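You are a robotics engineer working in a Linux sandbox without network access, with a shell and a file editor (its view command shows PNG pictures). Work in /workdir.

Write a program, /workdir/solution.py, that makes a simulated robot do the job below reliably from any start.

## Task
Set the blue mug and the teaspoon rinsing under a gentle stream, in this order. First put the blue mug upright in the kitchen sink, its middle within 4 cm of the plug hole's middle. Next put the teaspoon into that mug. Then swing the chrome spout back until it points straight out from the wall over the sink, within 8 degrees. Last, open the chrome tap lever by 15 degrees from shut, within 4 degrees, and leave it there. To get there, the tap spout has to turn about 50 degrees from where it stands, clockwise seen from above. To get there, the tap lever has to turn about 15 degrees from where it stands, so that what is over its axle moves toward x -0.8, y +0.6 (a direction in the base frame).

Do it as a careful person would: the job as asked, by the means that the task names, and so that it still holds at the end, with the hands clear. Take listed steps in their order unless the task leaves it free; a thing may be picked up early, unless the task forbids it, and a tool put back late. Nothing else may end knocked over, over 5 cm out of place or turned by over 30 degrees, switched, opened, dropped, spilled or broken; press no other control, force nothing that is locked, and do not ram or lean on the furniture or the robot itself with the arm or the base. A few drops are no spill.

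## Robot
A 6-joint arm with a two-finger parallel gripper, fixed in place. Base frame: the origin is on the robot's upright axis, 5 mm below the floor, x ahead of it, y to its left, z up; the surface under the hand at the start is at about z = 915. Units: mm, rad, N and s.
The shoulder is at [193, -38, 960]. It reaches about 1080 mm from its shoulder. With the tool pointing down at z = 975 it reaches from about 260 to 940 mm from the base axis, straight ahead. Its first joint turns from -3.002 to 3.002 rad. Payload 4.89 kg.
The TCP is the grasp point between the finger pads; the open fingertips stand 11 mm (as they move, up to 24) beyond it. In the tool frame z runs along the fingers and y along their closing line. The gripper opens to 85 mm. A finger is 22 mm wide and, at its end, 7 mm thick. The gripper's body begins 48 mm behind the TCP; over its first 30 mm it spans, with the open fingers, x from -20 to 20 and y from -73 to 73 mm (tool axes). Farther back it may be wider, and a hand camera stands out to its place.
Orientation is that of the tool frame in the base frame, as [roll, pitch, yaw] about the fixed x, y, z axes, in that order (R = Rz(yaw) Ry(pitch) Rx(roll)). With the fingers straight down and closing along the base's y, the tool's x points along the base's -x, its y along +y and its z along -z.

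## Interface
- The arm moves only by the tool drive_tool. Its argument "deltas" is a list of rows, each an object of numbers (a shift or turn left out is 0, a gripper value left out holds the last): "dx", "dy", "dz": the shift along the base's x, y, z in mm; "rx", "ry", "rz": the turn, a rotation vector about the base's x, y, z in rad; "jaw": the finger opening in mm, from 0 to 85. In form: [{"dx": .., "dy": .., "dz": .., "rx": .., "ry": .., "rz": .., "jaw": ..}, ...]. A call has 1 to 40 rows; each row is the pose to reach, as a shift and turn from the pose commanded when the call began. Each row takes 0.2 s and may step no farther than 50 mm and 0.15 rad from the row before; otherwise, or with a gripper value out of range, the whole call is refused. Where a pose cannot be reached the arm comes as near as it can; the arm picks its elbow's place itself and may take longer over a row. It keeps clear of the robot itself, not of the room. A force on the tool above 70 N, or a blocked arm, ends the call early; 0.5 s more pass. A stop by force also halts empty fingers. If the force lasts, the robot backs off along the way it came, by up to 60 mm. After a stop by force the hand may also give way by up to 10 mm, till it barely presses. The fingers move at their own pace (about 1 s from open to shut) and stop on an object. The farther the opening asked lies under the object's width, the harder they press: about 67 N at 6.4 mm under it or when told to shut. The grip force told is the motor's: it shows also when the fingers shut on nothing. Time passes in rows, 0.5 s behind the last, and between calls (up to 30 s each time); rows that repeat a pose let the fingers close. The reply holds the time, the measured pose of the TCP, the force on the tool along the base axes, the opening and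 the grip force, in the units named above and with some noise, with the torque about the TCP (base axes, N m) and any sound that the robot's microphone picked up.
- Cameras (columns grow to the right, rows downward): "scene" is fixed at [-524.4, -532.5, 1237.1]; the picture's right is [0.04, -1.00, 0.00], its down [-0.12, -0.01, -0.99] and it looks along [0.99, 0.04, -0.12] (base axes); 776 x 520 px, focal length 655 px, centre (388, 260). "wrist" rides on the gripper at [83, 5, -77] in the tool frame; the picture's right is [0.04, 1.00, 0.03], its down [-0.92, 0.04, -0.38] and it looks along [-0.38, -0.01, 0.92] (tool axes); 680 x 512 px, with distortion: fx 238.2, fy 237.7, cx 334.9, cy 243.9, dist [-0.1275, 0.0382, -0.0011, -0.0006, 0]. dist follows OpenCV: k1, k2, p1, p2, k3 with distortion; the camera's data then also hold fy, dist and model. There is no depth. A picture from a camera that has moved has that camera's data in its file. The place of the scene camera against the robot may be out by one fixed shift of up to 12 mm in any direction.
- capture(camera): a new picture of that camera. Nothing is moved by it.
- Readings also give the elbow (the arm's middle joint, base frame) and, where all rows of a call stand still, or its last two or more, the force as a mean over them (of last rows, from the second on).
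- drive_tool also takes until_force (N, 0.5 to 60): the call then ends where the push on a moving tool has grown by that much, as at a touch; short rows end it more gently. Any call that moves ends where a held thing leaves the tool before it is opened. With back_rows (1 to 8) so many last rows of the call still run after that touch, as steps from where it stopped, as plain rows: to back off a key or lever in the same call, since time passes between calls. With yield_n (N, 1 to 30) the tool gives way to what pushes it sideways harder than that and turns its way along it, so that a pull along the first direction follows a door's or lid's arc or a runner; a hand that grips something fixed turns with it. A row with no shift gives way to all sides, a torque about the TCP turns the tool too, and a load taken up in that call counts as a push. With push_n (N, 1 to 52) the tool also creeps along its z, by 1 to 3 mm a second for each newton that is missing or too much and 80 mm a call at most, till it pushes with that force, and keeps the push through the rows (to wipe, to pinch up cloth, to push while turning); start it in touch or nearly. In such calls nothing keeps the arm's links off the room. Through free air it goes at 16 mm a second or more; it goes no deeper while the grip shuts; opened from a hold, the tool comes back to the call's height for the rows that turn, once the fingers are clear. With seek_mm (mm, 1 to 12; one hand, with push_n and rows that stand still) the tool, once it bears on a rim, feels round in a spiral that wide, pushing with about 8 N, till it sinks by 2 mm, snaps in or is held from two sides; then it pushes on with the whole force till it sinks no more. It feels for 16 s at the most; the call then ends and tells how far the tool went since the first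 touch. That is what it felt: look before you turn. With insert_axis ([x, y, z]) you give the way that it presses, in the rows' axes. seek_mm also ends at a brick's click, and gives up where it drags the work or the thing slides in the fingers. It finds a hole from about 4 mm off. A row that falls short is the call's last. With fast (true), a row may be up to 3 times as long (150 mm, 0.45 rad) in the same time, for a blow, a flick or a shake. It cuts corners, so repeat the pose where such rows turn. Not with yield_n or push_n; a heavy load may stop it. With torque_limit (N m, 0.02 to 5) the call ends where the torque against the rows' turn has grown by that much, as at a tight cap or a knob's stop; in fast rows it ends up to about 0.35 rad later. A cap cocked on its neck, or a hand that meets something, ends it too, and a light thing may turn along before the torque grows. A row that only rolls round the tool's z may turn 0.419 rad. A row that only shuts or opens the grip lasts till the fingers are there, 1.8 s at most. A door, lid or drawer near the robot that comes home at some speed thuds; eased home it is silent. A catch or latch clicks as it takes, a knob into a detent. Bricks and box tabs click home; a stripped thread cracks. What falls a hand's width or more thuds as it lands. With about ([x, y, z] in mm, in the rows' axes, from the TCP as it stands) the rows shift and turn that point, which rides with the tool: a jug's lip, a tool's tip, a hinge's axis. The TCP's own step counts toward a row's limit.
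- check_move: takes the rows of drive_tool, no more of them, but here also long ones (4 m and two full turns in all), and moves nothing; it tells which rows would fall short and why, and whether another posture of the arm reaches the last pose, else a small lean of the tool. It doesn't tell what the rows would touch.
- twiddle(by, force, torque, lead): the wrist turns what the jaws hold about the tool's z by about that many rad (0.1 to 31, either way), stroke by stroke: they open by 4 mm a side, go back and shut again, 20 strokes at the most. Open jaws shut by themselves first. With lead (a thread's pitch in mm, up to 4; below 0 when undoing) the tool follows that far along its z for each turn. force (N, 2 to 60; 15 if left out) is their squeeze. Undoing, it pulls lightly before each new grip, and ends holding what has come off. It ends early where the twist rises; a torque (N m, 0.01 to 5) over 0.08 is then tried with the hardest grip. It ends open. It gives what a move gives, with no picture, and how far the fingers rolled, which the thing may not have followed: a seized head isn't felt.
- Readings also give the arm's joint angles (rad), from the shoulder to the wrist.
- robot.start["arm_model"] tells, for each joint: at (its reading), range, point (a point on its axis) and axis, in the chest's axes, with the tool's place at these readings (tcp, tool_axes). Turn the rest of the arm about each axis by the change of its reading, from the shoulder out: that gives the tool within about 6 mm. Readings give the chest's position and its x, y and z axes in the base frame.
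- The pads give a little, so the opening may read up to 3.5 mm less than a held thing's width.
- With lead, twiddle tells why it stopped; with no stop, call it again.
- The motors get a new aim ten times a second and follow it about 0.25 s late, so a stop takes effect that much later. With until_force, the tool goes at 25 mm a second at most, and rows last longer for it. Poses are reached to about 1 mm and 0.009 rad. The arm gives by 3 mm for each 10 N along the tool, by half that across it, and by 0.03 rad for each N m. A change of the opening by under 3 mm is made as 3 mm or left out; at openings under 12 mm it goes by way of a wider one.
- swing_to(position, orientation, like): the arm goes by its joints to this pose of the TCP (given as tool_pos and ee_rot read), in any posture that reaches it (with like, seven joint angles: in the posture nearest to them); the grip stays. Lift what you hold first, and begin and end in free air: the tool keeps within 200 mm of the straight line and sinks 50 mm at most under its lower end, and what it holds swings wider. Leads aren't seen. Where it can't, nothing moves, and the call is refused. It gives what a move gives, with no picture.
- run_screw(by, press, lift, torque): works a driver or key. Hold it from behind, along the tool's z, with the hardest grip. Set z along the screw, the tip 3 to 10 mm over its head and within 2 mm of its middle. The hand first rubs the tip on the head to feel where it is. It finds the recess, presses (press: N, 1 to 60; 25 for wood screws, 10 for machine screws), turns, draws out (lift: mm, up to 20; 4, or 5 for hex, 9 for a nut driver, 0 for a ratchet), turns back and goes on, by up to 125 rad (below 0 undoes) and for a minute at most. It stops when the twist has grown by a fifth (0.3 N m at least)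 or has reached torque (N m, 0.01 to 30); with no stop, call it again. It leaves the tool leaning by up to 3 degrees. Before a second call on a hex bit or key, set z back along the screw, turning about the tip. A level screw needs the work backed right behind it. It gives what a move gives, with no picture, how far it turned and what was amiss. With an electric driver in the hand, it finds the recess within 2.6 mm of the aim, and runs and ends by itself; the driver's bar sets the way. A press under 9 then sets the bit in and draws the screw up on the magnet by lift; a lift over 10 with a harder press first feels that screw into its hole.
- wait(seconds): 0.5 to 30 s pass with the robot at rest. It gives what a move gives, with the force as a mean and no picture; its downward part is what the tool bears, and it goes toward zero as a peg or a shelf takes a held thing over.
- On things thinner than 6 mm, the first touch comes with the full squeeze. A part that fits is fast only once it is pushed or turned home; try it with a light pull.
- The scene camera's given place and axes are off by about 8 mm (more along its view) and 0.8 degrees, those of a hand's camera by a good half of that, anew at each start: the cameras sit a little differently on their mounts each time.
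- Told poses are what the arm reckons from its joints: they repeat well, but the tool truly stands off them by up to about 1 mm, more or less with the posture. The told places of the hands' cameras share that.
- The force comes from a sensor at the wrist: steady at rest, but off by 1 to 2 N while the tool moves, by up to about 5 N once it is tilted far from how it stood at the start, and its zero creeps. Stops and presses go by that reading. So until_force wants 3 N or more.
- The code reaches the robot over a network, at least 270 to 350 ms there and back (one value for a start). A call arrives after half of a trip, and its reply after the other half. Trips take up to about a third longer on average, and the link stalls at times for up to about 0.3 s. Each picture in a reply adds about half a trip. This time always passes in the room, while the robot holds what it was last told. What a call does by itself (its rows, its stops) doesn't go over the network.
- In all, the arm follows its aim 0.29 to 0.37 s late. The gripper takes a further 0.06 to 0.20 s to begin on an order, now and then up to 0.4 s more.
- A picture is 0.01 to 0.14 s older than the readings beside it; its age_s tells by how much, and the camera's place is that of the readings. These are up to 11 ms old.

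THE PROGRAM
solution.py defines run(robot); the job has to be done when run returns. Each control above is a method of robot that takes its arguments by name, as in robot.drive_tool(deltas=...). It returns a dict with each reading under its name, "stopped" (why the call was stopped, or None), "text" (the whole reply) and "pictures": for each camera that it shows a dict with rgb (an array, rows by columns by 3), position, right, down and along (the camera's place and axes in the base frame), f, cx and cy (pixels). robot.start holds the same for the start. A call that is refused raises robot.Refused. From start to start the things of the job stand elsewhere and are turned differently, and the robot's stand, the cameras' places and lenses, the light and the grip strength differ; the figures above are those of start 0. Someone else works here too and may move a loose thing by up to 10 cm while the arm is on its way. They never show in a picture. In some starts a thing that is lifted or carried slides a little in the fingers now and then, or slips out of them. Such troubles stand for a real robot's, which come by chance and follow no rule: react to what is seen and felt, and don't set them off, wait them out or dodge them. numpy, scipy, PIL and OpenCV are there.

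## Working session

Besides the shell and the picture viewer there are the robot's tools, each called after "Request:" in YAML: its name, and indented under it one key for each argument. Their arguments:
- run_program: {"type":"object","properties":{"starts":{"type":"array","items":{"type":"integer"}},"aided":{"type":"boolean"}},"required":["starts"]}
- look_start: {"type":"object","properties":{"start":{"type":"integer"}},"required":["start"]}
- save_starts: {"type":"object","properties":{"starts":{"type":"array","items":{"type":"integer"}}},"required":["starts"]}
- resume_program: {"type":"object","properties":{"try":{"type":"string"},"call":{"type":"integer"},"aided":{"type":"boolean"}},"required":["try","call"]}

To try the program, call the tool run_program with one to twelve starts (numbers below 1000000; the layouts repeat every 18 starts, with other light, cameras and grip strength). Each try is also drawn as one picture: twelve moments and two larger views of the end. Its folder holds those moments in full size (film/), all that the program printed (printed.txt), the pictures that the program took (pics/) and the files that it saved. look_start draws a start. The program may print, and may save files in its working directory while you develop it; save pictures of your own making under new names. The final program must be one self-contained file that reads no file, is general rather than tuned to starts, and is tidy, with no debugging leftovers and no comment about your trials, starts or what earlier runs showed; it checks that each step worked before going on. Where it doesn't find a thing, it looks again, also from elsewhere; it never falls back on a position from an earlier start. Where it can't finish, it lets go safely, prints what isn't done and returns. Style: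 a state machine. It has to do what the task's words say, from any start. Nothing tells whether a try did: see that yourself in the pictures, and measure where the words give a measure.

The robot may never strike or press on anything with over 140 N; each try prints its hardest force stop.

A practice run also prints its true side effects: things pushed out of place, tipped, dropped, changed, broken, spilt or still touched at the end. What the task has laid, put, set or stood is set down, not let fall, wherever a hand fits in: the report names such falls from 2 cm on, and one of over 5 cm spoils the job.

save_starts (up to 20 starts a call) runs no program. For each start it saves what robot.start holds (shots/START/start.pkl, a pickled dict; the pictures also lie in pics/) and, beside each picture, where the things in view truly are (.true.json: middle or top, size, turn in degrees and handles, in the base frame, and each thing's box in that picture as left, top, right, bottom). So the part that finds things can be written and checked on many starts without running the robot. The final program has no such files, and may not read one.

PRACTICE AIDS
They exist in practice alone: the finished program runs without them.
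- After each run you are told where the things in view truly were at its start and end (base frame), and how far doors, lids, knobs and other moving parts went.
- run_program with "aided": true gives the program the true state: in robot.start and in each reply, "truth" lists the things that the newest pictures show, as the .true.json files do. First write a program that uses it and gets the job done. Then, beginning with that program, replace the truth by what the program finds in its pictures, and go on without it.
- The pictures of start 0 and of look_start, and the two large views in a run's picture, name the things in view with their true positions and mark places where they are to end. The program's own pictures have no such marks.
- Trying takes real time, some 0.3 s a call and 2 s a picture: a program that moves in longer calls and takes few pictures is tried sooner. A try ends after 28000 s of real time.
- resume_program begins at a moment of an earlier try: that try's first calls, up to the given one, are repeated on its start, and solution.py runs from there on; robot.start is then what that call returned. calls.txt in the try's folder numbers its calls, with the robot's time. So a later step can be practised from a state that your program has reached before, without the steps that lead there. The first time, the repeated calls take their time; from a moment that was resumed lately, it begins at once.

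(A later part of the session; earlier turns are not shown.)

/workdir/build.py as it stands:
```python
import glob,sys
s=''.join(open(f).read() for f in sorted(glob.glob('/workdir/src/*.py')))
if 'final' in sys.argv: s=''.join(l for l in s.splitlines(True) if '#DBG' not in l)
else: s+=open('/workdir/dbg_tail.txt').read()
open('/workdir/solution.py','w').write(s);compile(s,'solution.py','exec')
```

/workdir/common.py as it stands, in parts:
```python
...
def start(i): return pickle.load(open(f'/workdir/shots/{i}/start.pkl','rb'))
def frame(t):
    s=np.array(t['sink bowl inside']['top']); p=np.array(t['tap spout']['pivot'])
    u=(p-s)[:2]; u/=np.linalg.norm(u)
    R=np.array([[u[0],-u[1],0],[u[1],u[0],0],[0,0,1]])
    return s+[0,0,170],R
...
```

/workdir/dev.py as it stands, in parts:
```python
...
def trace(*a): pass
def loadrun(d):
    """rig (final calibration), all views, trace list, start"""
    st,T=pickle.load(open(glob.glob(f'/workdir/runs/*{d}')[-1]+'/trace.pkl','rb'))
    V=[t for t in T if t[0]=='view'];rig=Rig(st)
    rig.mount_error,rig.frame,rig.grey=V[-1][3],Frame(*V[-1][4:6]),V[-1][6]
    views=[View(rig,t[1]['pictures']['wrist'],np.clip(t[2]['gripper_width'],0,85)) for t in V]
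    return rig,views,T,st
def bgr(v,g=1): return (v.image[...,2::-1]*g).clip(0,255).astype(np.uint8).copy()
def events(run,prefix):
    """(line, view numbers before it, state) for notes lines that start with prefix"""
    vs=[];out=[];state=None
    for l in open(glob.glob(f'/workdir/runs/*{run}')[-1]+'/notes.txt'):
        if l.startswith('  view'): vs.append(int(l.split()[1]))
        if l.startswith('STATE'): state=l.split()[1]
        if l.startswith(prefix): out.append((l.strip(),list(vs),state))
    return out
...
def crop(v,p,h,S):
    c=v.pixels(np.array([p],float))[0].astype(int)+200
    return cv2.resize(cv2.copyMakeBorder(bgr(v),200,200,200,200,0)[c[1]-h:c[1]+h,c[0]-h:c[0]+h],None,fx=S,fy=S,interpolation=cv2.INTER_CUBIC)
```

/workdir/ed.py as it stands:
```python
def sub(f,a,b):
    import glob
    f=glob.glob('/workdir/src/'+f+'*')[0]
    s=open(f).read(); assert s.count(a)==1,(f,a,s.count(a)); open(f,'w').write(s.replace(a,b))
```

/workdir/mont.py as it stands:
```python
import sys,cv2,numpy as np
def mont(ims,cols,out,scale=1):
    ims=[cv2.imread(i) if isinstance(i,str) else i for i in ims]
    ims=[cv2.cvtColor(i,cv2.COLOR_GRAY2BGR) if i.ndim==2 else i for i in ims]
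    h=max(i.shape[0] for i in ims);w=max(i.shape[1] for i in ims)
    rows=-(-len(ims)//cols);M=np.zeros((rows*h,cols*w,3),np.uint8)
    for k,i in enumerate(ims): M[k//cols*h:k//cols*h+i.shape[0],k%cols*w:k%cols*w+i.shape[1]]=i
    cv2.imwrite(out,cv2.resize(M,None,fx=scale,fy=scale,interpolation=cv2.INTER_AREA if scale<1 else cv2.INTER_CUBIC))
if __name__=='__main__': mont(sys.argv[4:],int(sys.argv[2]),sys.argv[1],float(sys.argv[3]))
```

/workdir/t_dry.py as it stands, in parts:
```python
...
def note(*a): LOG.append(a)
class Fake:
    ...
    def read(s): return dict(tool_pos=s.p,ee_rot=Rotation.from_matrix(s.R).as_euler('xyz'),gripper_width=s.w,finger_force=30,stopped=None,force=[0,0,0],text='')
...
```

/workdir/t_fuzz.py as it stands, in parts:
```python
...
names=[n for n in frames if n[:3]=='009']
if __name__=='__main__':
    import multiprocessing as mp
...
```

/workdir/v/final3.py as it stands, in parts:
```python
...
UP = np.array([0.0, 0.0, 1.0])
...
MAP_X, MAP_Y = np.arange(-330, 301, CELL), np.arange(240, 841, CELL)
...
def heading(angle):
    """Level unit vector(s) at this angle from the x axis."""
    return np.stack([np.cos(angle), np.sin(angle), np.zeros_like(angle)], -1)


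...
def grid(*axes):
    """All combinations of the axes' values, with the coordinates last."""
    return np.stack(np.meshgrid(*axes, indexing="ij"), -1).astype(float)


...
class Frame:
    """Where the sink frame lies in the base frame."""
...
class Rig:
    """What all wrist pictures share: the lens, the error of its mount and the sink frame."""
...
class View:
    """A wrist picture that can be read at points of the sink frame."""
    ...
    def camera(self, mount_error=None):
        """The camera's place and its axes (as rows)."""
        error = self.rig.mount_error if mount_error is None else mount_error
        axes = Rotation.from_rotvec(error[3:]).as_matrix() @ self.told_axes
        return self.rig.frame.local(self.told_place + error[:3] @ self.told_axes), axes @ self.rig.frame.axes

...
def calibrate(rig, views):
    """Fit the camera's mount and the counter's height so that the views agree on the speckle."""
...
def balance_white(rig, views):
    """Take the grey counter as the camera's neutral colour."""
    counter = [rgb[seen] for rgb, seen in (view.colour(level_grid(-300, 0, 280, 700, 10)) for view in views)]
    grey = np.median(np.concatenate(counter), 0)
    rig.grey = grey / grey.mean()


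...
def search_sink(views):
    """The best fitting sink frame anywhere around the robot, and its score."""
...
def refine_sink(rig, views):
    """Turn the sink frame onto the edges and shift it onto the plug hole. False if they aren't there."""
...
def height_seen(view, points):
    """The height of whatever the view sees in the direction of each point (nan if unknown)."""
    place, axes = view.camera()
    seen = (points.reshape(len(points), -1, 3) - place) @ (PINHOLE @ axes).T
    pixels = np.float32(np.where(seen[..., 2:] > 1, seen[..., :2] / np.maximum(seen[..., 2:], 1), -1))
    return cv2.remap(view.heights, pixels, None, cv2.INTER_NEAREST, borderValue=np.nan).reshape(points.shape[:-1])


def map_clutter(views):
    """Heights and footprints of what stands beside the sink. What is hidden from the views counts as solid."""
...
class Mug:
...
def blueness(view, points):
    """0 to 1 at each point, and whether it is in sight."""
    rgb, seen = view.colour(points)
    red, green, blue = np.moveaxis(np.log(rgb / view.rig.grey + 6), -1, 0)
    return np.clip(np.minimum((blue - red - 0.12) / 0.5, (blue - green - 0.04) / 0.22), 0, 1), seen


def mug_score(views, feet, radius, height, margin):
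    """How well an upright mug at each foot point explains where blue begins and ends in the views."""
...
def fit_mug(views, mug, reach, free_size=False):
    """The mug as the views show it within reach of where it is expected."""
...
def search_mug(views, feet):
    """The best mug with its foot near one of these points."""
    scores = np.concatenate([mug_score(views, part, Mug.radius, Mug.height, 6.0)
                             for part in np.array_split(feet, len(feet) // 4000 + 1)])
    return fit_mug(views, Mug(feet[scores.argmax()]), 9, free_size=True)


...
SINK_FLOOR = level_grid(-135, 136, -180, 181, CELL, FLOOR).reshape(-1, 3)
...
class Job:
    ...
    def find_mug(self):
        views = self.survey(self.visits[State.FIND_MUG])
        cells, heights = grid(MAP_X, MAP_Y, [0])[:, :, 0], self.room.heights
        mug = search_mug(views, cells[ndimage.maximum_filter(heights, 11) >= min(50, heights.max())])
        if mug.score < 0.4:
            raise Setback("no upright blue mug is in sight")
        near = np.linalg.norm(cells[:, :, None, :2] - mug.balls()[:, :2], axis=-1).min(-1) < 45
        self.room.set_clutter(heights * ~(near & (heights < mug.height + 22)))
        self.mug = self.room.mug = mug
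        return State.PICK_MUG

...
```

```bash
cd /workdir && cat src/e_things.py; cat runs/026_start9013/pics/001_wrist.json; head -c 1500 runs/026_start9013/calls.txt; cat common.py
```

```text
@dataclass
class Mug:
    foot: np.ndarray
    radius: float = 39.0
    height: float = 95.0
    handle: float = 0.0
    score: float = 0.0

    def balls(self):
        """Balls (x, y, z, radius) that fill the mug and its handle."""
        spots = np.r_[(self.radius - 16) * heading(np.radians(np.arange(0, 360, 45))),
                      [(self.radius + 21) * heading(self.handle)]]
        centres = (self.foot + spots[:, None] + np.outer(np.linspace(16, self.height - 15, 4), UP)).reshape(-1, 3)
        return np.c_[centres, np.full(len(centres), 19.0)]


def blueness(view, points):
    """0 to 1 at each point, and whether it is in sight."""
    rgb, seen = view.colour(points)
    red, green, blue = np.moveaxis(np.log(rgb / view.rig.grey + 6), -1, 0)
    return np.clip(np.minimum((blue - red - 0.12) / 0.5, (blue - green - 0.04) / 0.22), 0, 1), seen


def mug_score(views, feet, radius, height, margin):
    """How well an upright mug at each foot point explains where blue begins and ends in the views."""
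    total = np.zeros((4, len(feet)))
    count = np.zeros_like(total)
    near = np.linspace(-1.2, 1.2, 13)
    levels = np.linspace(0.12, 0.9, 7) * height
    for view in views:
        to_eye = view.camera()[0] - feet
        bearing, away = np.arctan2(to_eye[:, 1:2], to_eye[:, :1]), np.hypot(to_eye[:, :1], to_eye[:, 1:2])
        flank = np.arccos(np.minimum(radius / away, 1)) + 0 * levels
        wall_shows = np.clip((away - radius) / to_eye[:, 2:] * 8 - 0.6, 0, 1)
        borders = [(near, (radius - 1 + margin, height), (radius - 1 - margin, height)),
                   (near, (radius - margin, 5), (radius + margin, 5)),
                   (flank, (radius - margin, levels), (radius + margin, levels)),
                   (-flank, (radius - margin, levels), (radius + margin, levels))]
        for k, (angles, *sides) in enumerate(borders):
            (inside, seen), (outside, also) = (
                blueness(view, feet[:, None] + r * heading(bearing + angles) + np.multiply.outer(z, UP))
                for r, z in sides)
            weight = seen * also * wall_shows
            total[k] += (weight * (inside - outside)).mean(1)
            count[k] += weight.mean(1)
    return np.array([0.4, 0.2, 0.2, 0.2]) @ (total / np.maximum(count, 0.4 * len(views)))


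def fit_mug(views, mug, reach, free_size=False):
    """The mug as the views show it within reach of where it is expected."""
    feet = level_grid(-reach, reach + 1, -reach, reach + 1, 3.0).reshape(-1, 3) + mug.foot
    foot = feet[mug_score(views, feet, mug.radius, mug.height, 4.0).argmax()]

    def changed(by):
        size = np.array([mug.radius, mug.height]) * (1 + 0.1 * np.tanh(by[2:] / 6) if free_size else 1)
        return replace(mug, foot=foot + np.r_[by[:2], 0], radius=size[0], height=size[1])

    def misfit(by, margin=2.0):
        trial = changed(by)
        return -mug_score(views, trial.foot[None], trial.radius, trial.height, margin)[0]

    best = descend(misfit, np.zeros(4 if free_size else 2), 2.0)
    mug = replace(changed(best), score=-misfit(best, 4.0))
    angles = np.radians(np.arange(0, 360, 4.0))
    loop = np.array([(10, 80), (18, 79), (26, 73), (32, 62), (33, 50), (29, 38)])
    points = mug.foot + heading(angles)[:, None] * (mug.radius + loop[:, :1]) + loop[:, 1:] * UP
    blue = sum(np.where(seen, value, 0.3).mean(1) for value, seen in (blueness(view, points) for view in views))
    return replace(mug, handle=angles[blue.argmax()])


def search_mug(views, feet):
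    """The best mug with its foot near one of these points."""
    scores = np.concatenate([mug_score(views, part, Mug.radius, Mug.height, 6.0)
                             for part in np.array_split(feet, len(feet) // 4000 + 1)])
    DEBUG and DBG.append((feet, scores))  #DBG
    return fit_mug(views, Mug(feet[scores.argmax()]), 9, free_size=True)


@dataclass
class Spoon:
    """Its middle on the surface it lies on, and the direction from handle to bowl."""
    middle: np.ndarray
    yaw: float
    score: float = 0.0

    def balls(self):
        along = np.arange(-66, 61, 14.0)
        return np.c_[self.middle + np.outer(along, heading(self.yaw)) + 7 * UP, np.where(along > 25, 15.0, 8.0)]

    def tip(self):
        return self.middle + 68 * heading(self.yaw) + 8 * UP


def handle_half_width(along):
    return np.interp(along, [-70, -55, 15, 25], [4.5, 5.5, 2.5, 3.0])


def spoon_outside(along, across):
    """About how far points (spoon axes) lie outside the outline of the handle and of the bowl."""
    handle = np.maximum(np.abs(across) - handle_half_width(along), np.abs(along + 23) - 47)
    bowl = (np.hypot((along - 47) / 23, across / 14.5) - 1) * 17
    return handle, bowl


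def spoon_evidence(views, plane, step):
    """The edge field and how odd the shade is for its surroundings, as means over the views."""
    total, count = np.zeros(plane.shape[:2] + (3,)), np.full(plane.shape[:2], 0.05)
    for view in views:
        shade, seen = view.shade(plane)
        seen = ndimage.minimum_filter(seen, 5)
        if view.heights is not None:
            seen &= ~(height_seen(view, plane) > plane[..., 2] + 30)
        if seen.sum() < 500:
            continue
        slope = np.hypot(*np.gradient(blur(shade, 1.2 / step)))
        field = edge_field(view, plane, 1.2 / step, 3.0 * np.median(slope[seen]) + 0.002 * step)
        coarse = np.uint8(np.clip(shade * 100 - 420, 0, 255))
        odd = np.abs(blur(coarse, 1.0 / step) - cv2.medianBlur(coarse, int(26 / step) | 1))
        odd = odd ** 2 / (odd ** 2 + (4 * np.median(odd[seen]) + 2) ** 2) - 0.08
        to_eye = view.camera()[0] - plane
        weight = seen * (to_eye[..., 2] / np.linalg.norm(to_eye, axis=-1)) ** 3
        total += np.dstack([field, odd]) * weight[..., None]
        count += weight
    evidence = np.float32(total / count[..., None])
    # The sink's rim and the counter's edge run through the whole plane, which a spoon doesn't.
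    for axis in (0, 1):
        evidence -= np.median(evidence, axis, keepdims=True)
    return evidence


def search_spoons(views, bounds, level, taken_up):
    """Likely spoons, best first, with their middles within bounds (x0, x1, y0, y1) on this level.

    The bowl may reach under another thing, but the handle has to lie where the level isn't taken up."""
    step, half = 2.0, 44
    plane = level_grid(*(np.array(bounds) + np.array([-1, 1, -1, 1]) * half * step), step, level + 7)
    evidence, free = spoon_evidence(views, plane, step), np.float32(~taken_up(plane))
    odd = evidence[..., 2] * (0.5 + 0.5 * free)
    offsets = np.mgrid[-half:half + 1, -half:half + 1] * step
    yaws, scores = np.radians(np.arange(0, 360, 3.0)), []

    def mean_over(image, mask):
        return cv2.matchTemplate(image, np.float32(mask / mask.sum()), cv2.TM_CCORR)

    for yaw in yaws:
        along, across = np.tensordot(about_z(yaw)[:2, :2].T, offsets, 1)
        handle, bowl = spoon_outside(along, across)
        around = np.abs(np.minimum(handle, bowl) - 10) < 5
        streaky = free * (evidence @ np.float32([*-0.5 * heading(2 * yaw)[:2], 0.6]))
        parts = []
        for image, outside, pieces in ((streaky, handle, [np.abs(along - mid) < 16 for mid in (-56, -24, 8)]),
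                                       (odd, bowl, [across > 4, across < -4])):
            background = mean_over(image, around & (outside < 15))
            parts += [mean_over(image, piece * np.clip((2 - outside) / step, 0, 1)) - background for piece in pieces]
        scores.append(np.prod(np.clip(parts, 0.01, 0.5), 0) ** (1 / len(parts)))
    scores, middles = np.array(scores), plane[half:-half, half:-half] - 7 * UP
    spoons = []
    for _ in range(3):
        k, i, j = np.unravel_index(scores.argmax(), scores.shape)
        spoons.append(Spoon(middles[i, j], yaws[k], float(scores[k, i, j])))
        scores[:, np.linalg.norm(middles - middles[i, j], axis=-1) < 60] = 0
    return spoons


def border_score(view, points, outward, weak):
    """For each point of an outline: 1 if the shade changes across it and not outside it, and whether it is seen."""
    pixel = np.linalg.norm(points - view.camera()[0], axis=-1, keepdims=True) / view.rig.focal[0]
    (inner, outer, beyond), seen = view.shade(points + np.multiply.outer([-1.4, 1.4, 4.2], outward * pixel))
    seen = seen.all(0)
    return (np.tanh(np.abs(inner - outer) / weak) - np.tanh(np.abs(outer - beyond) / weak)) * seen, seen


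def spoon_top(along):
    """Height of the spoon's upper edge over what it lies on."""
    return np.interp(along, [-70, -20, 10, 25, 70], [3.0, 8.0, 13.0, 11.0, 10.0])


def spoon_score(views, spoon):
    """How well the spoon's outline shows in the views."""
    along, round_bowl = np.linspace(-66, 20, 30), np.linspace(0.1, 2.7, 16)
    half = np.c_[np.r_[-70, -70, along, 47 + 23 * np.cos(round_bowl)],
                 np.r_[0.8, 2.4, handle_half_width(along), 14.5 * np.sin(round_bowl)]]
    normals = np.r_[np.pi, np.pi, 0 * along + np.pi / 2, np.arctan2(23 * np.sin(round_bowl), 14.5 * np.cos(round_bowl))]
    half = np.c_[half, spoon_top(half[:, 0]) - 0.5]
    points = spoon.middle + np.r_[half, half * [1, -1, 1]] @ about_z(spoon.yaw).T
    outward = heading(np.r_[normals, -normals] + spoon.yaw)
    score, seen = np.mean([border_score(view, points, outward, 0.25) for view in views], (0, 2))
    return score / max(seen, 0.6)


def fit_spoon(views, spoon):
    """The spoon as close views show it within a centimetre of where it is expected."""
    def changed(by):
        return Spoon(spoon.middle + about_z(spoon.yaw) @ np.r_[by[:2], 0], spoon.yaw + by[2] / 60)

    def misfit(by):
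        return -spoon_score(views, changed(by))

    rough = optimize.brute(misfit, [slice(-6, 7, 3), slice(-7.5, 8, 1.5), slice(-8, 9, 2)], finish=None)
    best = descend(misfit, rough, 1.0)
    return replace(changed(best), score=-misfit(best))


def held_bowl_score(view, middle, axes):
    """How well the bowl of a spoon with these axes (rows) shows before the smooth sink; 1 if it is hidden."""
    flat = level_grid(29, 81, -24, 25, 1.0, 10.0)
    outside = spoon_outside(flat[..., 0], flat[..., 1])[1]
    scores = []
    for shift in grid([-5, 0, 5], [-2, 2], [-5, 0, 5]).reshape(-1, 3):
        shade, seen = view.shade(middle + (flat + shift) @ axes)
        streaks = np.tanh(blur(np.abs(np.gradient(blur(shade, 0.5), axis=1)), 0.8) / 0.08)
        scores.append(streaks[outside < 0.5].mean() - streaks[np.abs(outside - 6) < 3].mean() if seen.all() else 1.0)
    return max(scores)


def sideways(view, lines):
    """Unit vectors across lines (..., point, 3), square to the line of sight."""
    side = np.cross(np.gradient(lines, axis=-2), lines - view.camera()[0])
    return side / np.linalg.norm(side, axis=-1, keepdims=True)


def rod_score(views, lines, radius):
    """How well a rod along each line stands out from what lies on both its sides."""
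    offsets = radius * np.array([[-1.5, -1.1], [-0.55, -0.3], [0.3, 0.55], [1.1, 1.5]])
    scores = []
    for view in views:
        shade, seen = view.shade(lines + np.multiply.outer(offsets, sideways(view, lines)))
        left, left_core, right_core, right = shade.mean(1)
        contrast = np.sqrt(np.maximum((left - left_core) * (right - right_core), 0))
        scores.append((np.tanh(2 * contrast) * seen.all((0, 1))).mean(-1))
    return np.mean(scores, 0)


def bottom_contrast(views, mug):
    """How uneven the mug's bottom looks: it is evenly dark unless something stands on it."""
    disc = level_grid(-26, 27, -26, 27, 2.0, 8.0).reshape(-1, 3)
    disc = disc[np.hypot(disc[:, 0], disc[:, 1]) < 26]
    contrasts = [0.0]
    for view in views:
        to_eye = view.camera()[0] - mug.foot - disc
        at_rim = disc + to_eye * (mug.height - 8) / to_eye[:, 2:]
        shade, seen = view.shade(mug.foot + disc)
        seen &= np.hypot(at_rim[:, 0], at_rim[:, 1]) < mug.radius - 9
        if seen.mean() > 0.2:
            contrasts.append(np.ptp(np.percentile(shade[seen], [10, 90])))
    return max(contrasts)


@dataclass
class Tap:
    """The spout's angle counts from straight out, the lever's from shut."""
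    foot: tuple = (235.0, 0.0, 0.0)
    axle: tuple = (235.0, -59.5, 52.5)
    spout: float = 0.0
    lever: float = 0.0
    score: float = 0.0

    def riser_line(self):
        return self.foot + np.outer(np.arange(95, 250, 6), UP)

    def spout_line(self):
        bend, drop = np.linspace(0, np.pi, 100), np.arange(251, 203, -3)
        out, up = np.r_[95 - 95 * np.cos(bend), 190 + 0 * drop], np.r_[254 + 95 * np.sin(bend), drop]
        return self.foot - np.outer(out, heading(self.spout)) + np.outer(up, UP)

    def spout_grip(self):
        return self.foot - 190 * heading(self.spout) + 240 * UP

    def lever_line(self, out=np.arange(26, 103, 3.0)):
        return self.axle + np.multiply.outer(out, [-np.sin(self.lever), -0.05, np.cos(self.lever)])


def tube_score(views, line, radius):
    """How much more streaked a chrome tube along this line is than what lies beside it."""
    offsets = np.linspace(-2, 2, 21) * radius
    weights = np.repeat([-0.1, 0.1, 0.1, -0.1], 5)
    scores = []
    for view in views:
        shade, seen = view.shade(line + np.multiply.outer(offsets, sideways(view, line)))
        streaks = np.abs(np.diff(ndimage.uniform_filter1d(shade, 5, 1), axis=0))
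        scores.append(weights @ np.tanh(streaks / 0.06) * seen.all(0))
    return np.mean(scores)


def fit_spout(views, tap):
    """The tap with its foot and the spout's angle as the views show them."""
    def changed(by):
        return replace(tap, foot=Tap.foot + by[:3], spout=by[3] / 190)

    def misfit(by):
        trial = changed(by)
        return 1e-3 * by[:3] @ by[:3] - tube_score(views, np.r_[trial.riser_line(), trial.spout_line()], 11.5)

    best = descend(misfit, min((np.r_[0, 0, 0, arc] for arc in np.arange(-300, 300, 3.0)), key=misfit), 2.0)
    return replace(changed(best), score=-misfit(best))


def fit_lever(views, tap):
    """The tap with the lever's axle and angle as the views show them."""
    def changed(by):
        return replace(tap, axle=Tap.axle + np.r_[by[:2], 0], lever=by[2] / 60)

    def misfit(by):
        # The rod's back mirrors the tiles, so its dark core lies a little in front of its axis.
        return 0.01 * by[:2] @ by[:2] - rod_score(views, changed(by).lever_line()[:-1] - [2, 0, 0], 5.0)

    trials = grid(np.arange(-3, 4, 3), np.arange(-4, 5, 2), np.arange(-4, 47, 2)).reshape(-1, 3)
    best = descend(misfit, min(trials, key=misfit), 1.0)
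    return replace(changed(best), score=-misfit(best))
{"position": [177.8, -287.9, 1411.6], "right": [-0.0022, 0.9987, 0.051], "down": [0.9212, -0.0178, 0.3888], "along": [0.3892, 0.0478, -0.9199], "f": 229.1, "cx": 335.6, "cy": 259.1, "fy": 229.0, "dist": [-0.1526, 0.0264, -0.002, 0.0012, 0], "model": "radial", "age_s": 0.033}1 0.6 s capture
2 4.0 s check_move
3 7.0 s drive_tool
4 7.3 s capture
5 7.9 s check_move
6 11.6 s drive_tool
7 12.0 s capture
8 15.8 s check_move
9 17.7 s drive_tool
10 18.1 s capture
11 18.7 s check_move
12 20.3 s drive_tool
13 20.7 s capture
14 21.2 s check_move
15 24.4 s drive_tool
16 24.7 s capture
17 25.3 s check_move
18 27.5 s drive_tool
19 27.8 s capture
20 28.4 s check_move
21 30.5 s drive_tool
22 30.8 s capture
23 31.5 s check_move
24 33.5 s drive_tool
25 33.8 s capture
26 34.4 s check_move
27 36.8 s drive_tool
28 37.2 s capture
29 37.9 s check_move
30 42.9 s drive_tool
31 43.2 s capture
32 43.9 s check_move
33 48.0 s drive_tool
34 48.3 s capture
35 48.9 s check_move
36 50.7 s drive_tool
37 51.0 s capture
38 51.6 s check_move
39 53.3 s drive_tool
40 53.6 s capture
41 54.3 s check_move
42 58.6 s drive_tool
43 59.0 s capture
44 59.5 s check_move
45 61.7 s drive_tool
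46 62.0 s capture
47 65.1 s check_move
48 69.5 s drive_tool
49 69.8 s capture
50 70.5 s check_move
51 74.7 s drive_tool
52 75.0 s capture
53 75.5 s check_move
54 77.7 s drive_tool
55 78.0 s capture
56 87.1 s check_move
57 92.3 s drive_tool
58 94.7 s drive_tool
59 96.1 s drive_tool
60 96.4 s capture
61 98.5 s drive_tool
62 100.9 s drive_tool
63 101.6 s check_move
64 106.6 s drive_tool
65 108.6 s drive_tool
66 108.9 s capture
67 109.5 s check_move
68 112.8 s drive_tool
69 113.2 s capture
70 113.8 s check_move
71 117.8 s drive_tool
72 118.2 s capture
73 118.8 s check_move
74 120.3 s drive_tool
75 120.6 s captuimport json,pickle,numpy as np
def truth(i):
    t={}
    for c in ['scene','wrist']:
        for x in json.load(open(f'/workdir/shots/{i}/pics/000_{c}.true.json'))['things']: t[x['name']]=x
    return t
def start(i): return pickle.load(open(f'/workdir/shots/{i}/start.pkl','rb'))
def frame(t):
    s=np.array(t['sink bowl inside']['top']); p=np.array(t['tap spout']['pivot'])
    u=(p-s)[:2]; u/=np.linalg.norm(u)
    R=np.array([[u[0],-u[1],0],[u[1],u[0],0],[0,0,1]])
    return s+[0,0,170],R
import cv2
def camR(p): return np.array([p['right'],p['down'],p['along']],float)
def proj(p,P):
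    Q=(np.asarray(P,float)-p['position'])@camR(p).T
    x=Q[...,0]/Q[...,2];y=Q[...,1]/Q[...,2]
    if 'dist' in p:
        k1,k2,p1,p2,k3=p['dist'];r=x*x+y*y;s=1+k1*r+k2*r*r
        x,y=x*s+2*p1*x*y+p2*(r+2*x*x),y*s+p1*(r+2*y*y)+2*p2*x*y
    return np.stack([p['f']*x+p['cx'],p.get('fy',p['f'])*y+p['cy']],-1)
def ray(p,uv):
    K=np.array([[p['f'],0,p['cx']],[0,p.get('fy',p['f']),p['cy']],[0,0,1]])
    n=cv2.undistortPointsIter(np.array(uv,float).reshape(-1,1,2),K,np.array(p.get('dist',[0]*5),float),None,None,(3,50,1e-9))[:,0]
    d=np.c_[n,np.ones(len(n))]@camR(p)
    return d/np.linalg.norm(d,axis=1)[:,None]
def local(p,o,R):
    q=dict(p);q['position']=R.T@(p['position']-o)
    for k in('right','down','along'):q[k]=R.T@p[k]
    return q
def hit(p,uv,ax,val):
    d=ray(p,uv);return p['position']+d*((val-p['position'][ax])/d[:,ax])[:,None]
from mont import mont
def ortho(p,x0,x1,y0,y1,z,s):
    X,Y=np.meshgrid(np.arange(x0,x1,s),np.arange(y0,y1,s),indexing='ij')
    uv=proj(p,np.stack([X,Y,X*0+z],-1)).astype(np.float32)
    return cv2.remap(p['rgb'][...,::-1],uv[...,0],uv[...,1],cv2.INTER_CUBIC)
```

Request:
save_starts:
  starts: [9013]

```text
shots/9013: start.pkl, pics/000_scene.true.json, pics/000_wrist.true.json
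```

```bash
cd /workdir && cat > t_9013.py <<'E'
exec(open('dev.py').read())
def picviews(run,st):
    rig=Rig(st); V={}
    for f in sorted(glob.glob(f'runs/{run}/pics/*_wrist.json')):
        c=json.load(open(f)); c['rgb']=cv2.imread(f.replace('.json','.png'))[...,::-1]
        V[int(f.split('/')[-1][:3])]=View(rig,c,85)
    return rig,V
if __name__=='__main__':
    rig,V=picviews('026_start9013',start(9013)); K=sorted(V); L=[V[k] for k in K]
    rig.frame=search_sink(L[1:2])[1]; rig.frame=search_sink(L[2:4])[1]
    for k in K[:54]: print(k,V[k].camera()[0].round(),end='; ')
    calibrate(rig,L[2:17]); refine_sink(rig,L[2:17]); balance_white(rig,L[4:17])
    pickle.dump((rig.mount_error,rig.frame.origin,rig.frame.yaw,rig.grey),open('v/cal9013.pkl','wb'))
    for a,b in ((4,17),(23,36),(38,51)):
        views=L[a:b]; H,F=map_clutter(views); cells=grid(MAP_X, MAP_Y, [0])[:, :, 0]
        mug=search_mug(views, cells[ndimage.maximum_filter(H, 11) >= 50]); print(mug)
        print([round(float(mug_score([v],mug.foot[None],mug.radius,mug.height,4.)[0]),2) for v in views])
        if a==23: mont([bgr(v) for v in views],5,'v/s9013.png',0.45)
E
python3 t_9013.py
```

```text
0 [-529.  -47.  500.]; 1 [-529.  -47.  500.]; 5 [-188.   12.  339.]; 8 [-79. -29. 348.]; 13 [-20.  35. 328.]; 16 [ -2. 119. 361.]; 20 [-112.  260.  414.]; 23 [-165.  269.  418.]; 27 [-166.  389.  418.]; 30 [-165.  510.  420.]; 34 [-165.  617.  418.]; 38 [-272.  662.  419.]; 42 [-111.  700.  416.]; 45 [-111.  562.  417.]; 49 [-112.  421.  415.]; 53 [-272.  501.  418.]; 56 [-272.  350.  419.]; 60 [-71. 239. 409.]; 64 [-127.  -47.  375.]; 68 [-110. -148.  375.]; 75 [-53. 498. 193.]; 83 [-73. -51. 101.]; 87 [ -8. 100. 101.]; 90 [-13.  -7. 319.]; 94 [  4.  77. 352.]; 97 [-106.  217.  406.]; 100 [-158.  226.  409.];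 104 [-157.  347.  409.]; 107 [-160.  468.  409.]; 111 [-157.  576.  409.]; 114 [-265.  618.  408.]; 118 [-105.  660.  407.]; 121 [-104.  518.  408.]; 124 [-103.  379.  407.]; 128 [-265.  459.  409.]; 131 [-265.  309.  409.]; 135 [-72. -52. 102.]; 138 [ -8.  99. 100.]; 142 [  6.  56. 321.]; 145 [ 22. 140. 350.]; 148 [-87. 279. 406.]; 151 [-140.  289.  409.]; 155 [-139.  410.  410.]; 158 [-140.  531.  411.]; 161 [-247.  680.  409.]; 165 [-86. 721. 407.]; 168 [-86. 582. 406.]; 172 [-86. 441. 407.]; 175 [-247.  522.  410.]; 178 [-246.  371.  409.]; 184 [-168.  633.  194.]; 189 [-167.  632.  202.]; 202 [-72. -52. 102.]; 205 [ -9. 100. 101.]; cal 2752 [-2.78 -1.18  2.85 -0.67  0.38  0.16 -9.15] 0.32
cal 2779 [-2.77 -1.14  2.85 -0.68  0.37  0.16  0.09] 0.26
sink [ 3.  -5.3  0. ] -0.34 [ 0.6 -2.1  0. ] 0.89
Mug(foot=array([-120.15,  569.73,    0.  ]), radius=np.float64(38.06131224450542), height=np.float64(92.30194926685243), handle=np.float64(3.001966313430247), score=np.float64(0.6332786531291879))
[0.0, 0.0, 0.84, 0.76, 0.58, 0.0, 0.0, 0.66, 0.45, 0.0, 0.46, 0.62, 0.75]
Mug(foot=array([-218.42,  563.84,    0.  ]), radius=np.float64(38.32839015546368), height=np.float64(93.85042777141955), handle=np.float64(3.001966313430247), score=np.float64(0.3603019894882486))
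[0.04, 0.14, 0.52, 0.51, 0.39, 0.18, 0.0, 0.04, 0.41, 0.24, 0.0, 0.12, 0.46]
Mug(foot=array([-218.34,  564.07,    0.  ]), radius=np.float64(38.06354607652293), height=np.float64(93.1767708857668), handle=np.float64(3.001966313430247), score=np.float64(0.43952838941698363))
[0.17, 0.5, 0.55, 0.52, 0.28, 0.08, 0.35, 0.65, 0.32, 0.07, 0.0, 0.43, 0.54]
```

View /workdir/v/s9013.png

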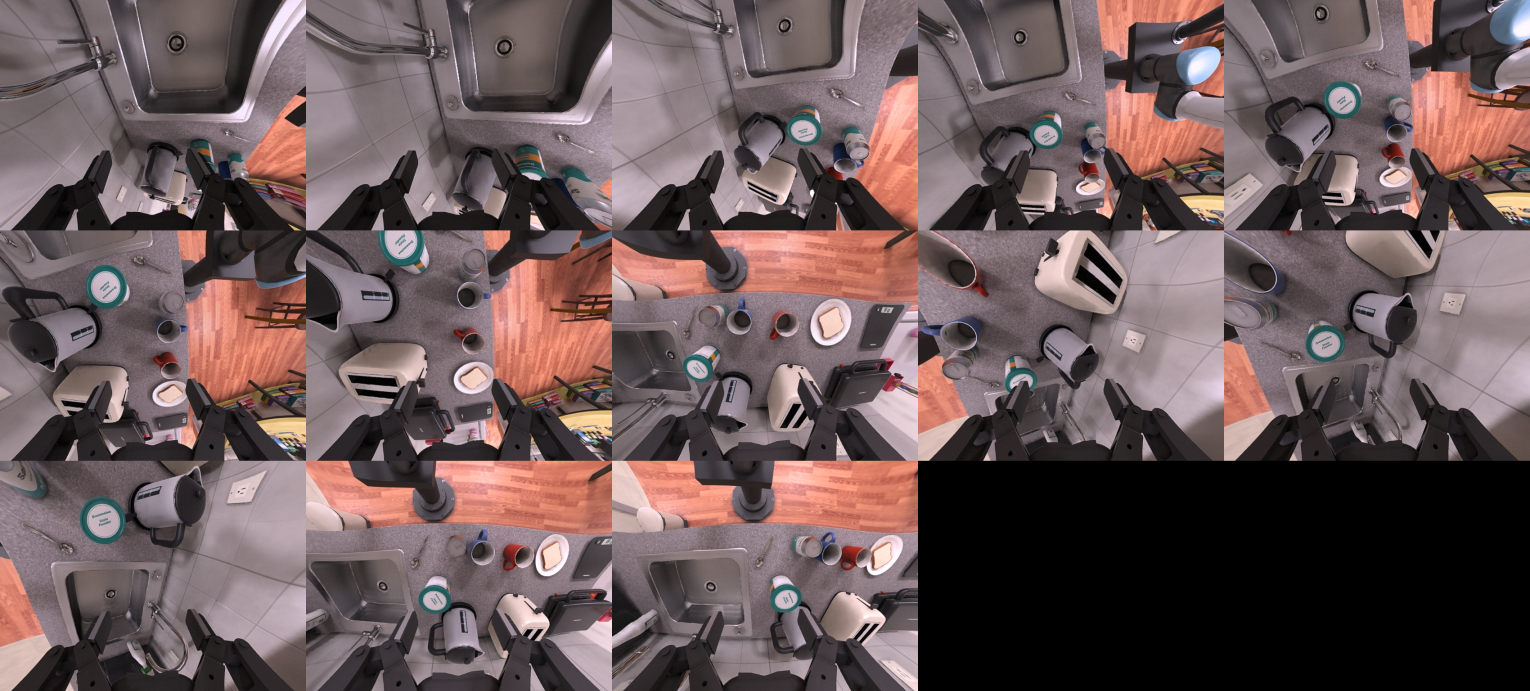

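```bash
cd /workdir && python3 - <<'E'
import glob,re
out=[]
for f in sorted(glob.glob('runs/*/notes.txt')):
    st=None
    for l in open(f):
        if l.startswith('STATE'): st=l.split()[1]
        if st=='FIND_MUG' and l.startswith('Mug'):
            n=re.findall(r'-?\d+\.\d*',l); out.append((round(float(n[-1]),2),f.split('/')[1],round(float(n[0])),round(float(n[1]))))
print(sorted(out)[:14],len(out))
E
```

```text
[(0.0, '014_start206', 142, 651), (0.59, '009_start186', -190, 537), (0.59, '012_start187', -73, 519), (0.62, '009_start193', -122, 568), (0.63, '008_start3', -151, 324), (0.64, '008_start3', -94, 340), (0.64, '014_start206', -45, 551), (0.65, '012_start187', -36, 577), (0.66, '009_start195', -137, 407), (0.66, '014_start203', -83, 415), (0.67, '009_start189', -91, 525), (0.67, '009_start195', -41, 416), (0.67, '014_start203', -97, 497), (0.67, '020_start7209', -89, 524)] 44
```

```bash
cd /workdir && cat > t_false.py <<'E'
exec(open('dev.py').read())
DEBUG=False
def work(d):
    try:
        rig,views,T,st=loadrun(d)
        ev=[e for e in events(d,'Mug') if e[2]=='FIND_MUG'][0]
    except Exception as e: return (0,d,str(e))
    vs=[views[k] for k in ev[1]][-16:-3]
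    H=[t for t in T if t[0]=='map'][0][1]; cells=grid(MAP_X, MAP_Y, [0])[:, :, 0]
    feet=cells[ndimage.maximum_filter(H, 11) >= 50]
    m=search_mug(vs,feet); o=search_mug(vs,feet[np.linalg.norm(feet-m.foot,axis=1)>75])
    return round(float(o.score),2),d,round(float(m.score),2),o.foot.round(),round(np.linalg.norm(o.foot-m.foot))
if __name__=='__main__':
    import multiprocessing as mp,os
    ds=[f.split('/')[1] for f in sorted(glob.glob('runs/*/trace.pkl')) if f.split('/')[1][:3] in('009','010','012','014','018','020')]
    with mp.Pool(3) as p:
        for r in sorted(p.map(work,ds,1),key=lambda r:-r[0])[:12]: print(*r)
    print(len(ds))
E
OMP_NUM_THREADS=1 timeout 570 python3 t_false.py
```

```text
0.29 012_start183 0.68 [ -7. 548.   0.] 265
0.26 012_start190 0.69 [-161.  348.    0.] 220
0.14 009_start196 0.74 [ 31. 432.   0.] 73
0.13 010_start184 0.69 [-21. 423.   0.] 72
0.13 010_start196 0.74 [ 31. 432.   0.] 72
0.13 012_start187 0.65 [-43. 813.   0.] 236
0.13 014_start196 0.74 [ 32. 432.   0.] 73
0.13 014_start202 0.73 [-19. 423.   0.] 73
0.13 020_start7213 0.67 [-168.  611.    0.] 65
0.12 009_start189 0.67 [-38. 476.   0.] 72
0.12 012_start184 0.69 [-16. 423.   0.] 75
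0.11 009_start181 0.7 [-19. 447.   0.] 75
31
```

```bash
cd /workdir && cp -r src v/src_final3 && python3 - <<'E'
from ed import sub
sub('e','''            (inside, seen), (outside, also) = (
                blueness(view, feet[:, None] + r * heading(bearing + angles) + np.multiply.outer(z, UP))
                for r, z in sides)
            weight = seen * also * wall_shows
''','''            points = [feet[:, None] + r * heading(bearing + angles) + np.multiply.outer(z, UP) for r, z in sides]
            (inside, seen), (outside, also) = (blueness(view, side) for side in points)
            weight = seen * also * wall_shows * ~hidden(view, points[0])
''')
sub('e','''        seen = ndimage.minimum_filter(seen, 5)
        if view.heights is not None:
            seen &= ~(height_seen(view, plane) > plane[..., 2] + 30)
''','''        seen = ndimage.minimum_filter(seen, 5) & ~hidden(view, plane)
''')
sub('d','''def map_clutter(views):''','''def hidden(view, points):
    """Whether each point is known to lie behind something in this view."""
    return np.False_ if view.heights is None else height_seen(view, points) > points[..., 2] + 30


def map_clutter(views):''')
E
python3 t_9013.py | tail -6; OMP_NUM_THREADS=1 timeout 500 python3 t_false.py
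```

```text
Mug(foot=array([-120.11,  569.74,    0.  ]), radius=np.float64(37.99913577493888), height=np.float64(92.20073894917614), handle=np.float64(3.001966313430247), score=np.float64(0.6341380866081393))
[0.0, 0.0, 0.84, 0.76, 0.54, 0.0, 0.01, 0.6, 0.38, 0.0, 0.41, 0.54, 0.79]
Mug(foot=array([-218.51,  563.96,    0.  ]), radius=np.float64(38.29736205237981), height=np.float64(93.33285133842023), handle=np.float64(3.001966313430247), score=np.float64(0.39966589881151215))
[0.0, 0.14, 0.57, 0.62, 0.39, 0.19, 0.0, 0.07, 0.41, 0.24, 0.0, 0.06, 0.5]
Mug(foot=array([-218.57,  564.11,    0.  ]), radius=np.float64(38.08077704669994), height=np.float64(92.8273193959267), handle=np.float64(3.001966313430247), score=np.float64(0.48111087158016197))
[0.2, 0.55, 0.59, 0.61, 0.24, 0.06, 0.35, 0.64, 0.33, 0.07, 0.0, 0.34, 0.54]
0.29 012_start183 0.68 [ -7. 548.   0.] 265
0.26 012_start190 0.69 [-161.  348.    0.] 220
0.14 009_start196 0.74 [ 31. 432.   0.] 73
0.13 010_start184 0.69 [-21. 423.   0.] 72
0.13 010_start196 0.74 [ 31. 432.   0.] 72
0.13 012_start187 0.65 [-43. 813.   0.] 236
0.13 014_start196 0.74 [ 32. 432.   0.] 73
0.13 014_start202 0.73 [-19. 423.   0.] 73
0.13 020_start7213 0.67 [-168.  611.    0.] 65
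0.12 009_start189 0.67 [-38. 476.   0.] 72
0.12 012_start184 0.69 [-16. 423.   0.] 75
0.11 009_start181 0.7 [-19. 447.   0.] 75
31
```

```bash
cd /workdir && cat > t_x.py <<'E'
exec(open('t_9013.py').read().split("if __name__")[0])
rig,V=picviews('026_start9013',start(9013)); K=sorted(V); L=[V[k] for k in K]
rig.mount_error,o,y,rig.grey=pickle.load(open('v/cal9013.pkl','rb')); rig.frame=Frame(o,y); print(rig.grey)
ims=[crop(L[23+k],[-218,564,60],50,2) for k in (2,3,4,5,7,8,11)]
for d,p in (('012_start183',[-7,548,60]),('012_start190',[-161,348,60])):
    r,views,T,st=loadrun(d); ev=[e for e in events(d,'Mug') if e[2]=='FIND_MUG'][0]; vs=[views[k] for k in ev[1]][-16:-3]
    ims+=[crop(vs[k],p,50,2) for k in (2,3,4,5,7,8,11)]
mont(ims,7,'v/x.png')
E
python3 t_x.py
```

```text
[1.07 0.94 0.99]
```

View /workdir/v/x.png

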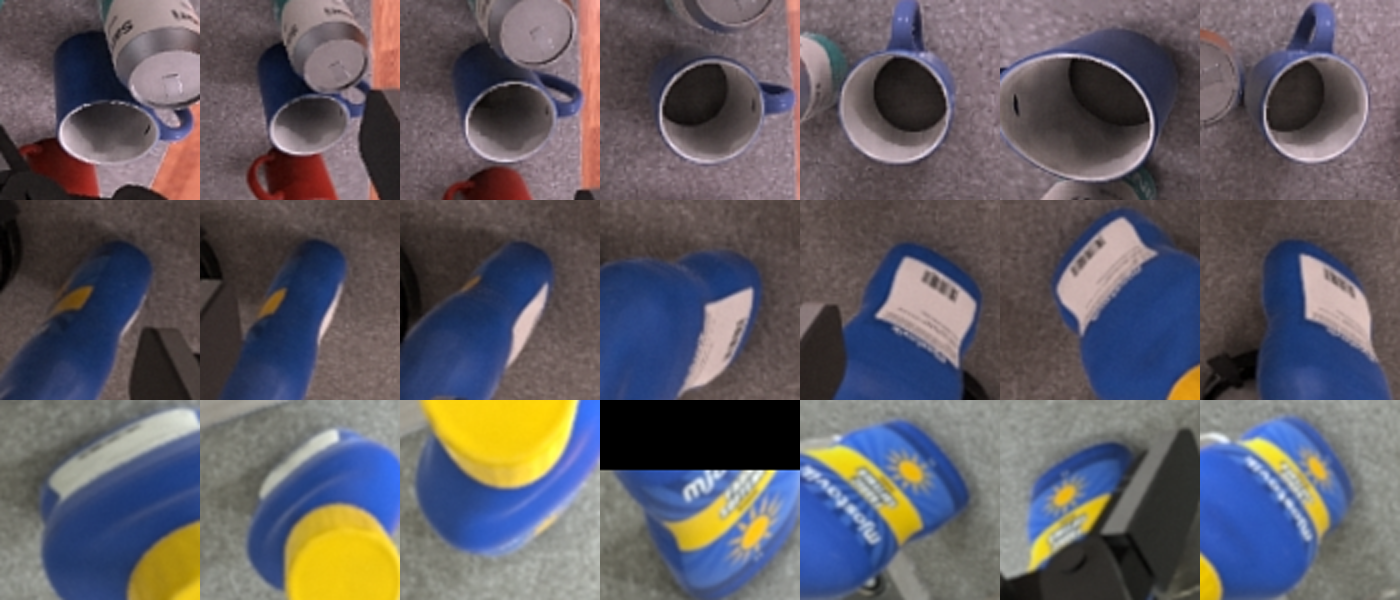

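```bash
cd /workdir && python3 - <<'E'
s=open('t_false.py').read()
s=s.replace("feet=cells[ndimage.maximum_filter(H, 11) >= 50]","low=ndimage.minimum_filter(H,5); feet=cells[(ndimage.maximum_filter(H, 11) >= 50)&(low<140)]")
s=s.replace("round(np.linalg.norm(o.foot-m.foot))","round(np.linalg.norm(o.foot-m.foot)),[float(np.median(H[np.linalg.norm(cells-x.foot,axis=-1)<30])) for x in (m,o)]")
s=s.replace("[:12]","")
open('t_false2.py','w').write(s)
E
OMP_NUM_THREADS=1 timeout 570 python3 t_false2.py
```

```text
0.29 012_start183 0.68 [ -7. 548.   0.] 265 [66.0, 264.0]
0.14 009_start196 0.74 [ 31. 432.   0.] 73 [78.0, 0.0]
0.13 010_start184 0.69 [-21. 423.   0.] 72 [78.0, 0.0]
0.13 010_start196 0.74 [ 31. 432.   0.] 72 [78.0, 0.0]
0.13 012_start187 0.65 [-43. 813.   0.] 236 [78.0, 0.0]
0.13 014_start196 0.74 [ 32. 432.   0.] 73 [72.0, 0.0]
0.13 014_start202 0.73 [-19. 423.   0.] 73 [66.0, 0.0]
0.13 020_start7213 0.67 [-168.  611.    0.] 65 [75.0, 0.0]
0.12 009_start189 0.67 [-38. 476.   0.] 72 [78.0, 0.0]
0.12 012_start184 0.69 [-16. 423.   0.] 75 [78.0, 0.0]
0.11 009_start181 0.7 [-19. 447.   0.] 75 [78.0, 0.0]
0.11 020_start7209 0.66 [-40. 477.   0.] 69 [66.0, 0.0]
0.1 009_start185 0.7 [-67. 430.   0.] 74 [66.0, 0.0]
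0.1 009_start191 0.71 [ 22. 443.   0.] 72 [69.0, 33.0]
0.1 009_start197 0.7 [-23. 436.   0.] 68 [66.0, 0.0]
0.1 010_start185 0.7 [-66. 430.   0.] 74 [72.0, 0.0]
0.1 014_start203 0.66 [-67. 431.   0.] 73 [66.0, 0.0]
0.09 009_start188 0.76 [ 52. 545.   0.] 97 [78.0, 39.0]
0.09 009_start193 0.65 [-179.  609.    0.] 71 [66.0, 0.0]
0.09 014_start209 0.7 [ 22. 439.   0.] 74 [72.0, 30.0]
0.08 009_start194 0.69 [-34. 452.   0.] 80 [78.0, 0.0]
0.08 010_start180 0.73 [-30. 665.   0.] 75 [78.0, 0.0]
0.08 012_start180 0.73 [-28. 665.   0.] 77 [78.0, 0.0]
0.08 012_start190 0.69 [-152.  303.    0.] 256 [78.0, 0.0]
0.07 009_start182 0.7 [-35. 440.   0.] 102 [66.0, 0.0]
0.07 009_start186 0.59 [-251.  581.    0.] 75 [78.0, 0.0]
0.06 012_start192 0.68 [ 36. 495.   0.] 96 [78.0, 42.0]
0.06 014_start192 0.68 [ 38. 495.   0.] 97 [78.0, 36.0]
0.06 020_start7212 0.68 [ 33. 471.   0.] 91 [75.0, 36.0]
0.05 009_start195 0.67 [-138.  393.    0.] 99 [78.0, 0.0]
0.04 014_start206 0.63 [ 50. 541.   0.] 96 [78.0, 36.0]
31
```

```bash
cd /workdir && python3 - <<'E'
from ed import sub
sub('h','''        mug = search_mug(views, cells[ndimage.maximum_filter(heights, 11) >= min(50, heights.max())])
        DEBUG and note(mug)  #DBG
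        if mug.score < 0.4:''','''        tall_enough = ndimage.maximum_filter(heights, 11) >= min(50, heights.max())
        mug = search_mug(views, cells[tall_enough & (ndimage.median_filter(heights, 9) < Mug.height + 35)])
        DEBUG and note(mug)  #DBG
        if mug.score < 0.25:''')
s=open('t_false2.py').read().replace("low=ndimage.minimum_filter(H,5)","low=ndimage.median_filter(H,9)").replace("low<140","low<130")
open('t_false2.py','w').write(s)
E
OMP_NUM_THREADS=1 timeout 500 python3 t_false2.py | awk '{print $1,$3}' | tr '\n' ';'
cat > t_x.py <<'E'
exec(open('t_9013.py').read().split("if __name__")[0])
rig,V=picviews('026_start9013',start(9013))
rig.mount_error,o,y,rig.grey=pickle.load(open('v/cal9013.pkl','rb')); rig.frame=Frame(o,y)
m=Mug(np.array([-218.4,564,0]),38.1,93.)
print(fit_mug([V[184]],m,21)); print(fit_mug([V[189]],replace(m,foot=m.foot+45*UP),15)); print(search_mug([V[202],V[205]],SINK_FLOOR))
E
python3 t_x.py
python3 - <<'E'
import glob,re,collections
out=collections.defaultdict(list)
for f in sorted(glob.glob('/workdir/runs/*/notes.txt')):
    st=None
    for l in open(f):
        if l.startswith('STATE'): st=l.split()[1]
        if l.startswith(('Mug','lifted')):
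            n=re.findall(r'score=(?:np.float64\()?(-?\d+\.\d*)',l); out[st,l[:3]].append(round(float(n[-1]),2))
for k,v in out.items(): print(k,sorted(v)[:22])
E
```

```text
0.14 0.74;0.13 0.69;0.13 0.74;0.13 0.65;0.13 0.74;0.13 0.73;0.13 0.67;0.12 0.67;0.12 0.69;0.11 0.7;0.11 0.66;0.1 0.7;0.1 0.71;0.1 0.7;0.1 0.7;0.1 0.66;0.09 0.76;0.09 0.65;0.09 0.7;0.08 0.69;0.08 0.73;0.08 0.73;0.08 0.69;0.07 0.7;0.07 0.59;0.07 0.68;0.06 0.68;0.06 0.68;0.06 0.68;0.05 0.67;0.04 0.63;31 ;Mug(foot=array([-218.91,  563.46,    0.  ]), radius=np.float64(38.1), height=np.float64(93.0), handle=np.float64(3.001966313430247), score=np.float64(0.5451234360972603))
Mug(foot=array([-219.54,  562.99,   45.  ]), radius=np.float64(38.1), height=np.float64(93.0), handle=np.float64(3.07177948351002), score=np.float64(0.6910275374795055))
Mug(foot=array([  29.26,    0.26, -170.  ]), radius=np.float64(38.26318494224347), height=np.float64(95.64990814681826), handle=np.float64(3.001966313430247), score=np.float64(0.39108379003438315))
('PICK_MUG', 'Mug') [0.01, 0.02, 0.03, 0.08, 0.09, 0.23, 0.24, 0.24, 0.24, 0.24, 0.24, 0.25, 0.26, 0.27, 0.27, 0.27, 0.27, 0.3, 0.33, 0.35, 0.43, 0.45]
('CHECK_MUG', 'Mug') [0.0, 0.0, 0.0, 0.0, 0.0, 0.01, 0.25, 0.26, 0.31, 0.36, 0.4, 0.41, 0.43, 0.44, 0.44, 0.44, 0.44, 0.45, 0.45, 0.45, 0.46, 0.46]
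('FIND_MUG', 'Mug') [0.0, 0.59, 0.59, 0.62, 0.63, 0.64, 0.64, 0.65, 0.66, 0.66, 0.67, 0.67, 0.67, 0.67, 0.67, 0.67, 0.68, 0.68, 0.68, 0.68, 0.68, 0.68]
('PICK_MUG', 'lif') [0.37, 0.56, 0.58, 0.58, 0.58, 0.59, 0.6, 0.61, 0.62, 0.62, 0.65, 0.66, 0.66, 0.7, 0.71, 0.71, 0.72, 0.73, 0.75, 0.75, 0.78, 0.79]
('CHECK_SPOON', 'Mug') [0.35, 0.36, 0.37, 0.38, 0.38, 0.38, 0.4, 0.4, 0.41, 0.42, 0.42, 0.43, 0.43, 0.43, 0.43, 0.43, 0.43, 0.44, 0.44, 0.45, 0.45, 0.45]
```

```bash
cd /workdir && python3 build.py final; grep -nE "DEBUG|DBG|note\(|open\(|pickle" solution.py; awk 'length>120' solution.py; python3 -c "import solution"; cp solution.py v/final4.py; diff v/final3.py v/final4.py
```

```text
379a380,384
> def hidden(view, points):
>     """Whether each point is known to lie behind something in this view."""
>     return np.False_ if view.heights is None else height_seen(view, points) > points[..., 2] + 30
> 
> 
441,444c446,448
<             (inside, seen), (outside, also) = (
<                 blueness(view, feet[:, None] + r * heading(bearing + angles) + np.multiply.outer(z, UP))
<                 for r, z in sides)
<             weight = seen * also * wall_shows
---
>             points = [feet[:, None] + r * heading(bearing + angles) + np.multiply.outer(z, UP) for r, z in sides]
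>             (inside, seen), (outside, also) = (blueness(view, side) for side in points)
>             weight = seen * also * wall_shows * ~hidden(view, points[0])
510,512c514
<         seen = ndimage.minimum_filter(seen, 5)
<         if view.heights is not None:
<             seen &= ~(height_seen(view, plane) > plane[..., 2] + 30)
---
>         seen = ndimage.minimum_filter(seen, 5) & ~hidden(view, plane)
1225,1226c1227,1229
<         mug = search_mug(views, cells[ndimage.maximum_filter(heights, 11) >= min(50, heights.max())])
<         if mug.score < 0.4:
---
>         tall_enough = ndimage.maximum_filter(heights, 11) >= min(50, heights.max())
>         mug = search_mug(views, cells[tall_enough & (ndimage.median_filter(heights, 9) < Mug.height + 35)])
>         if mug.score < 0.25:
```

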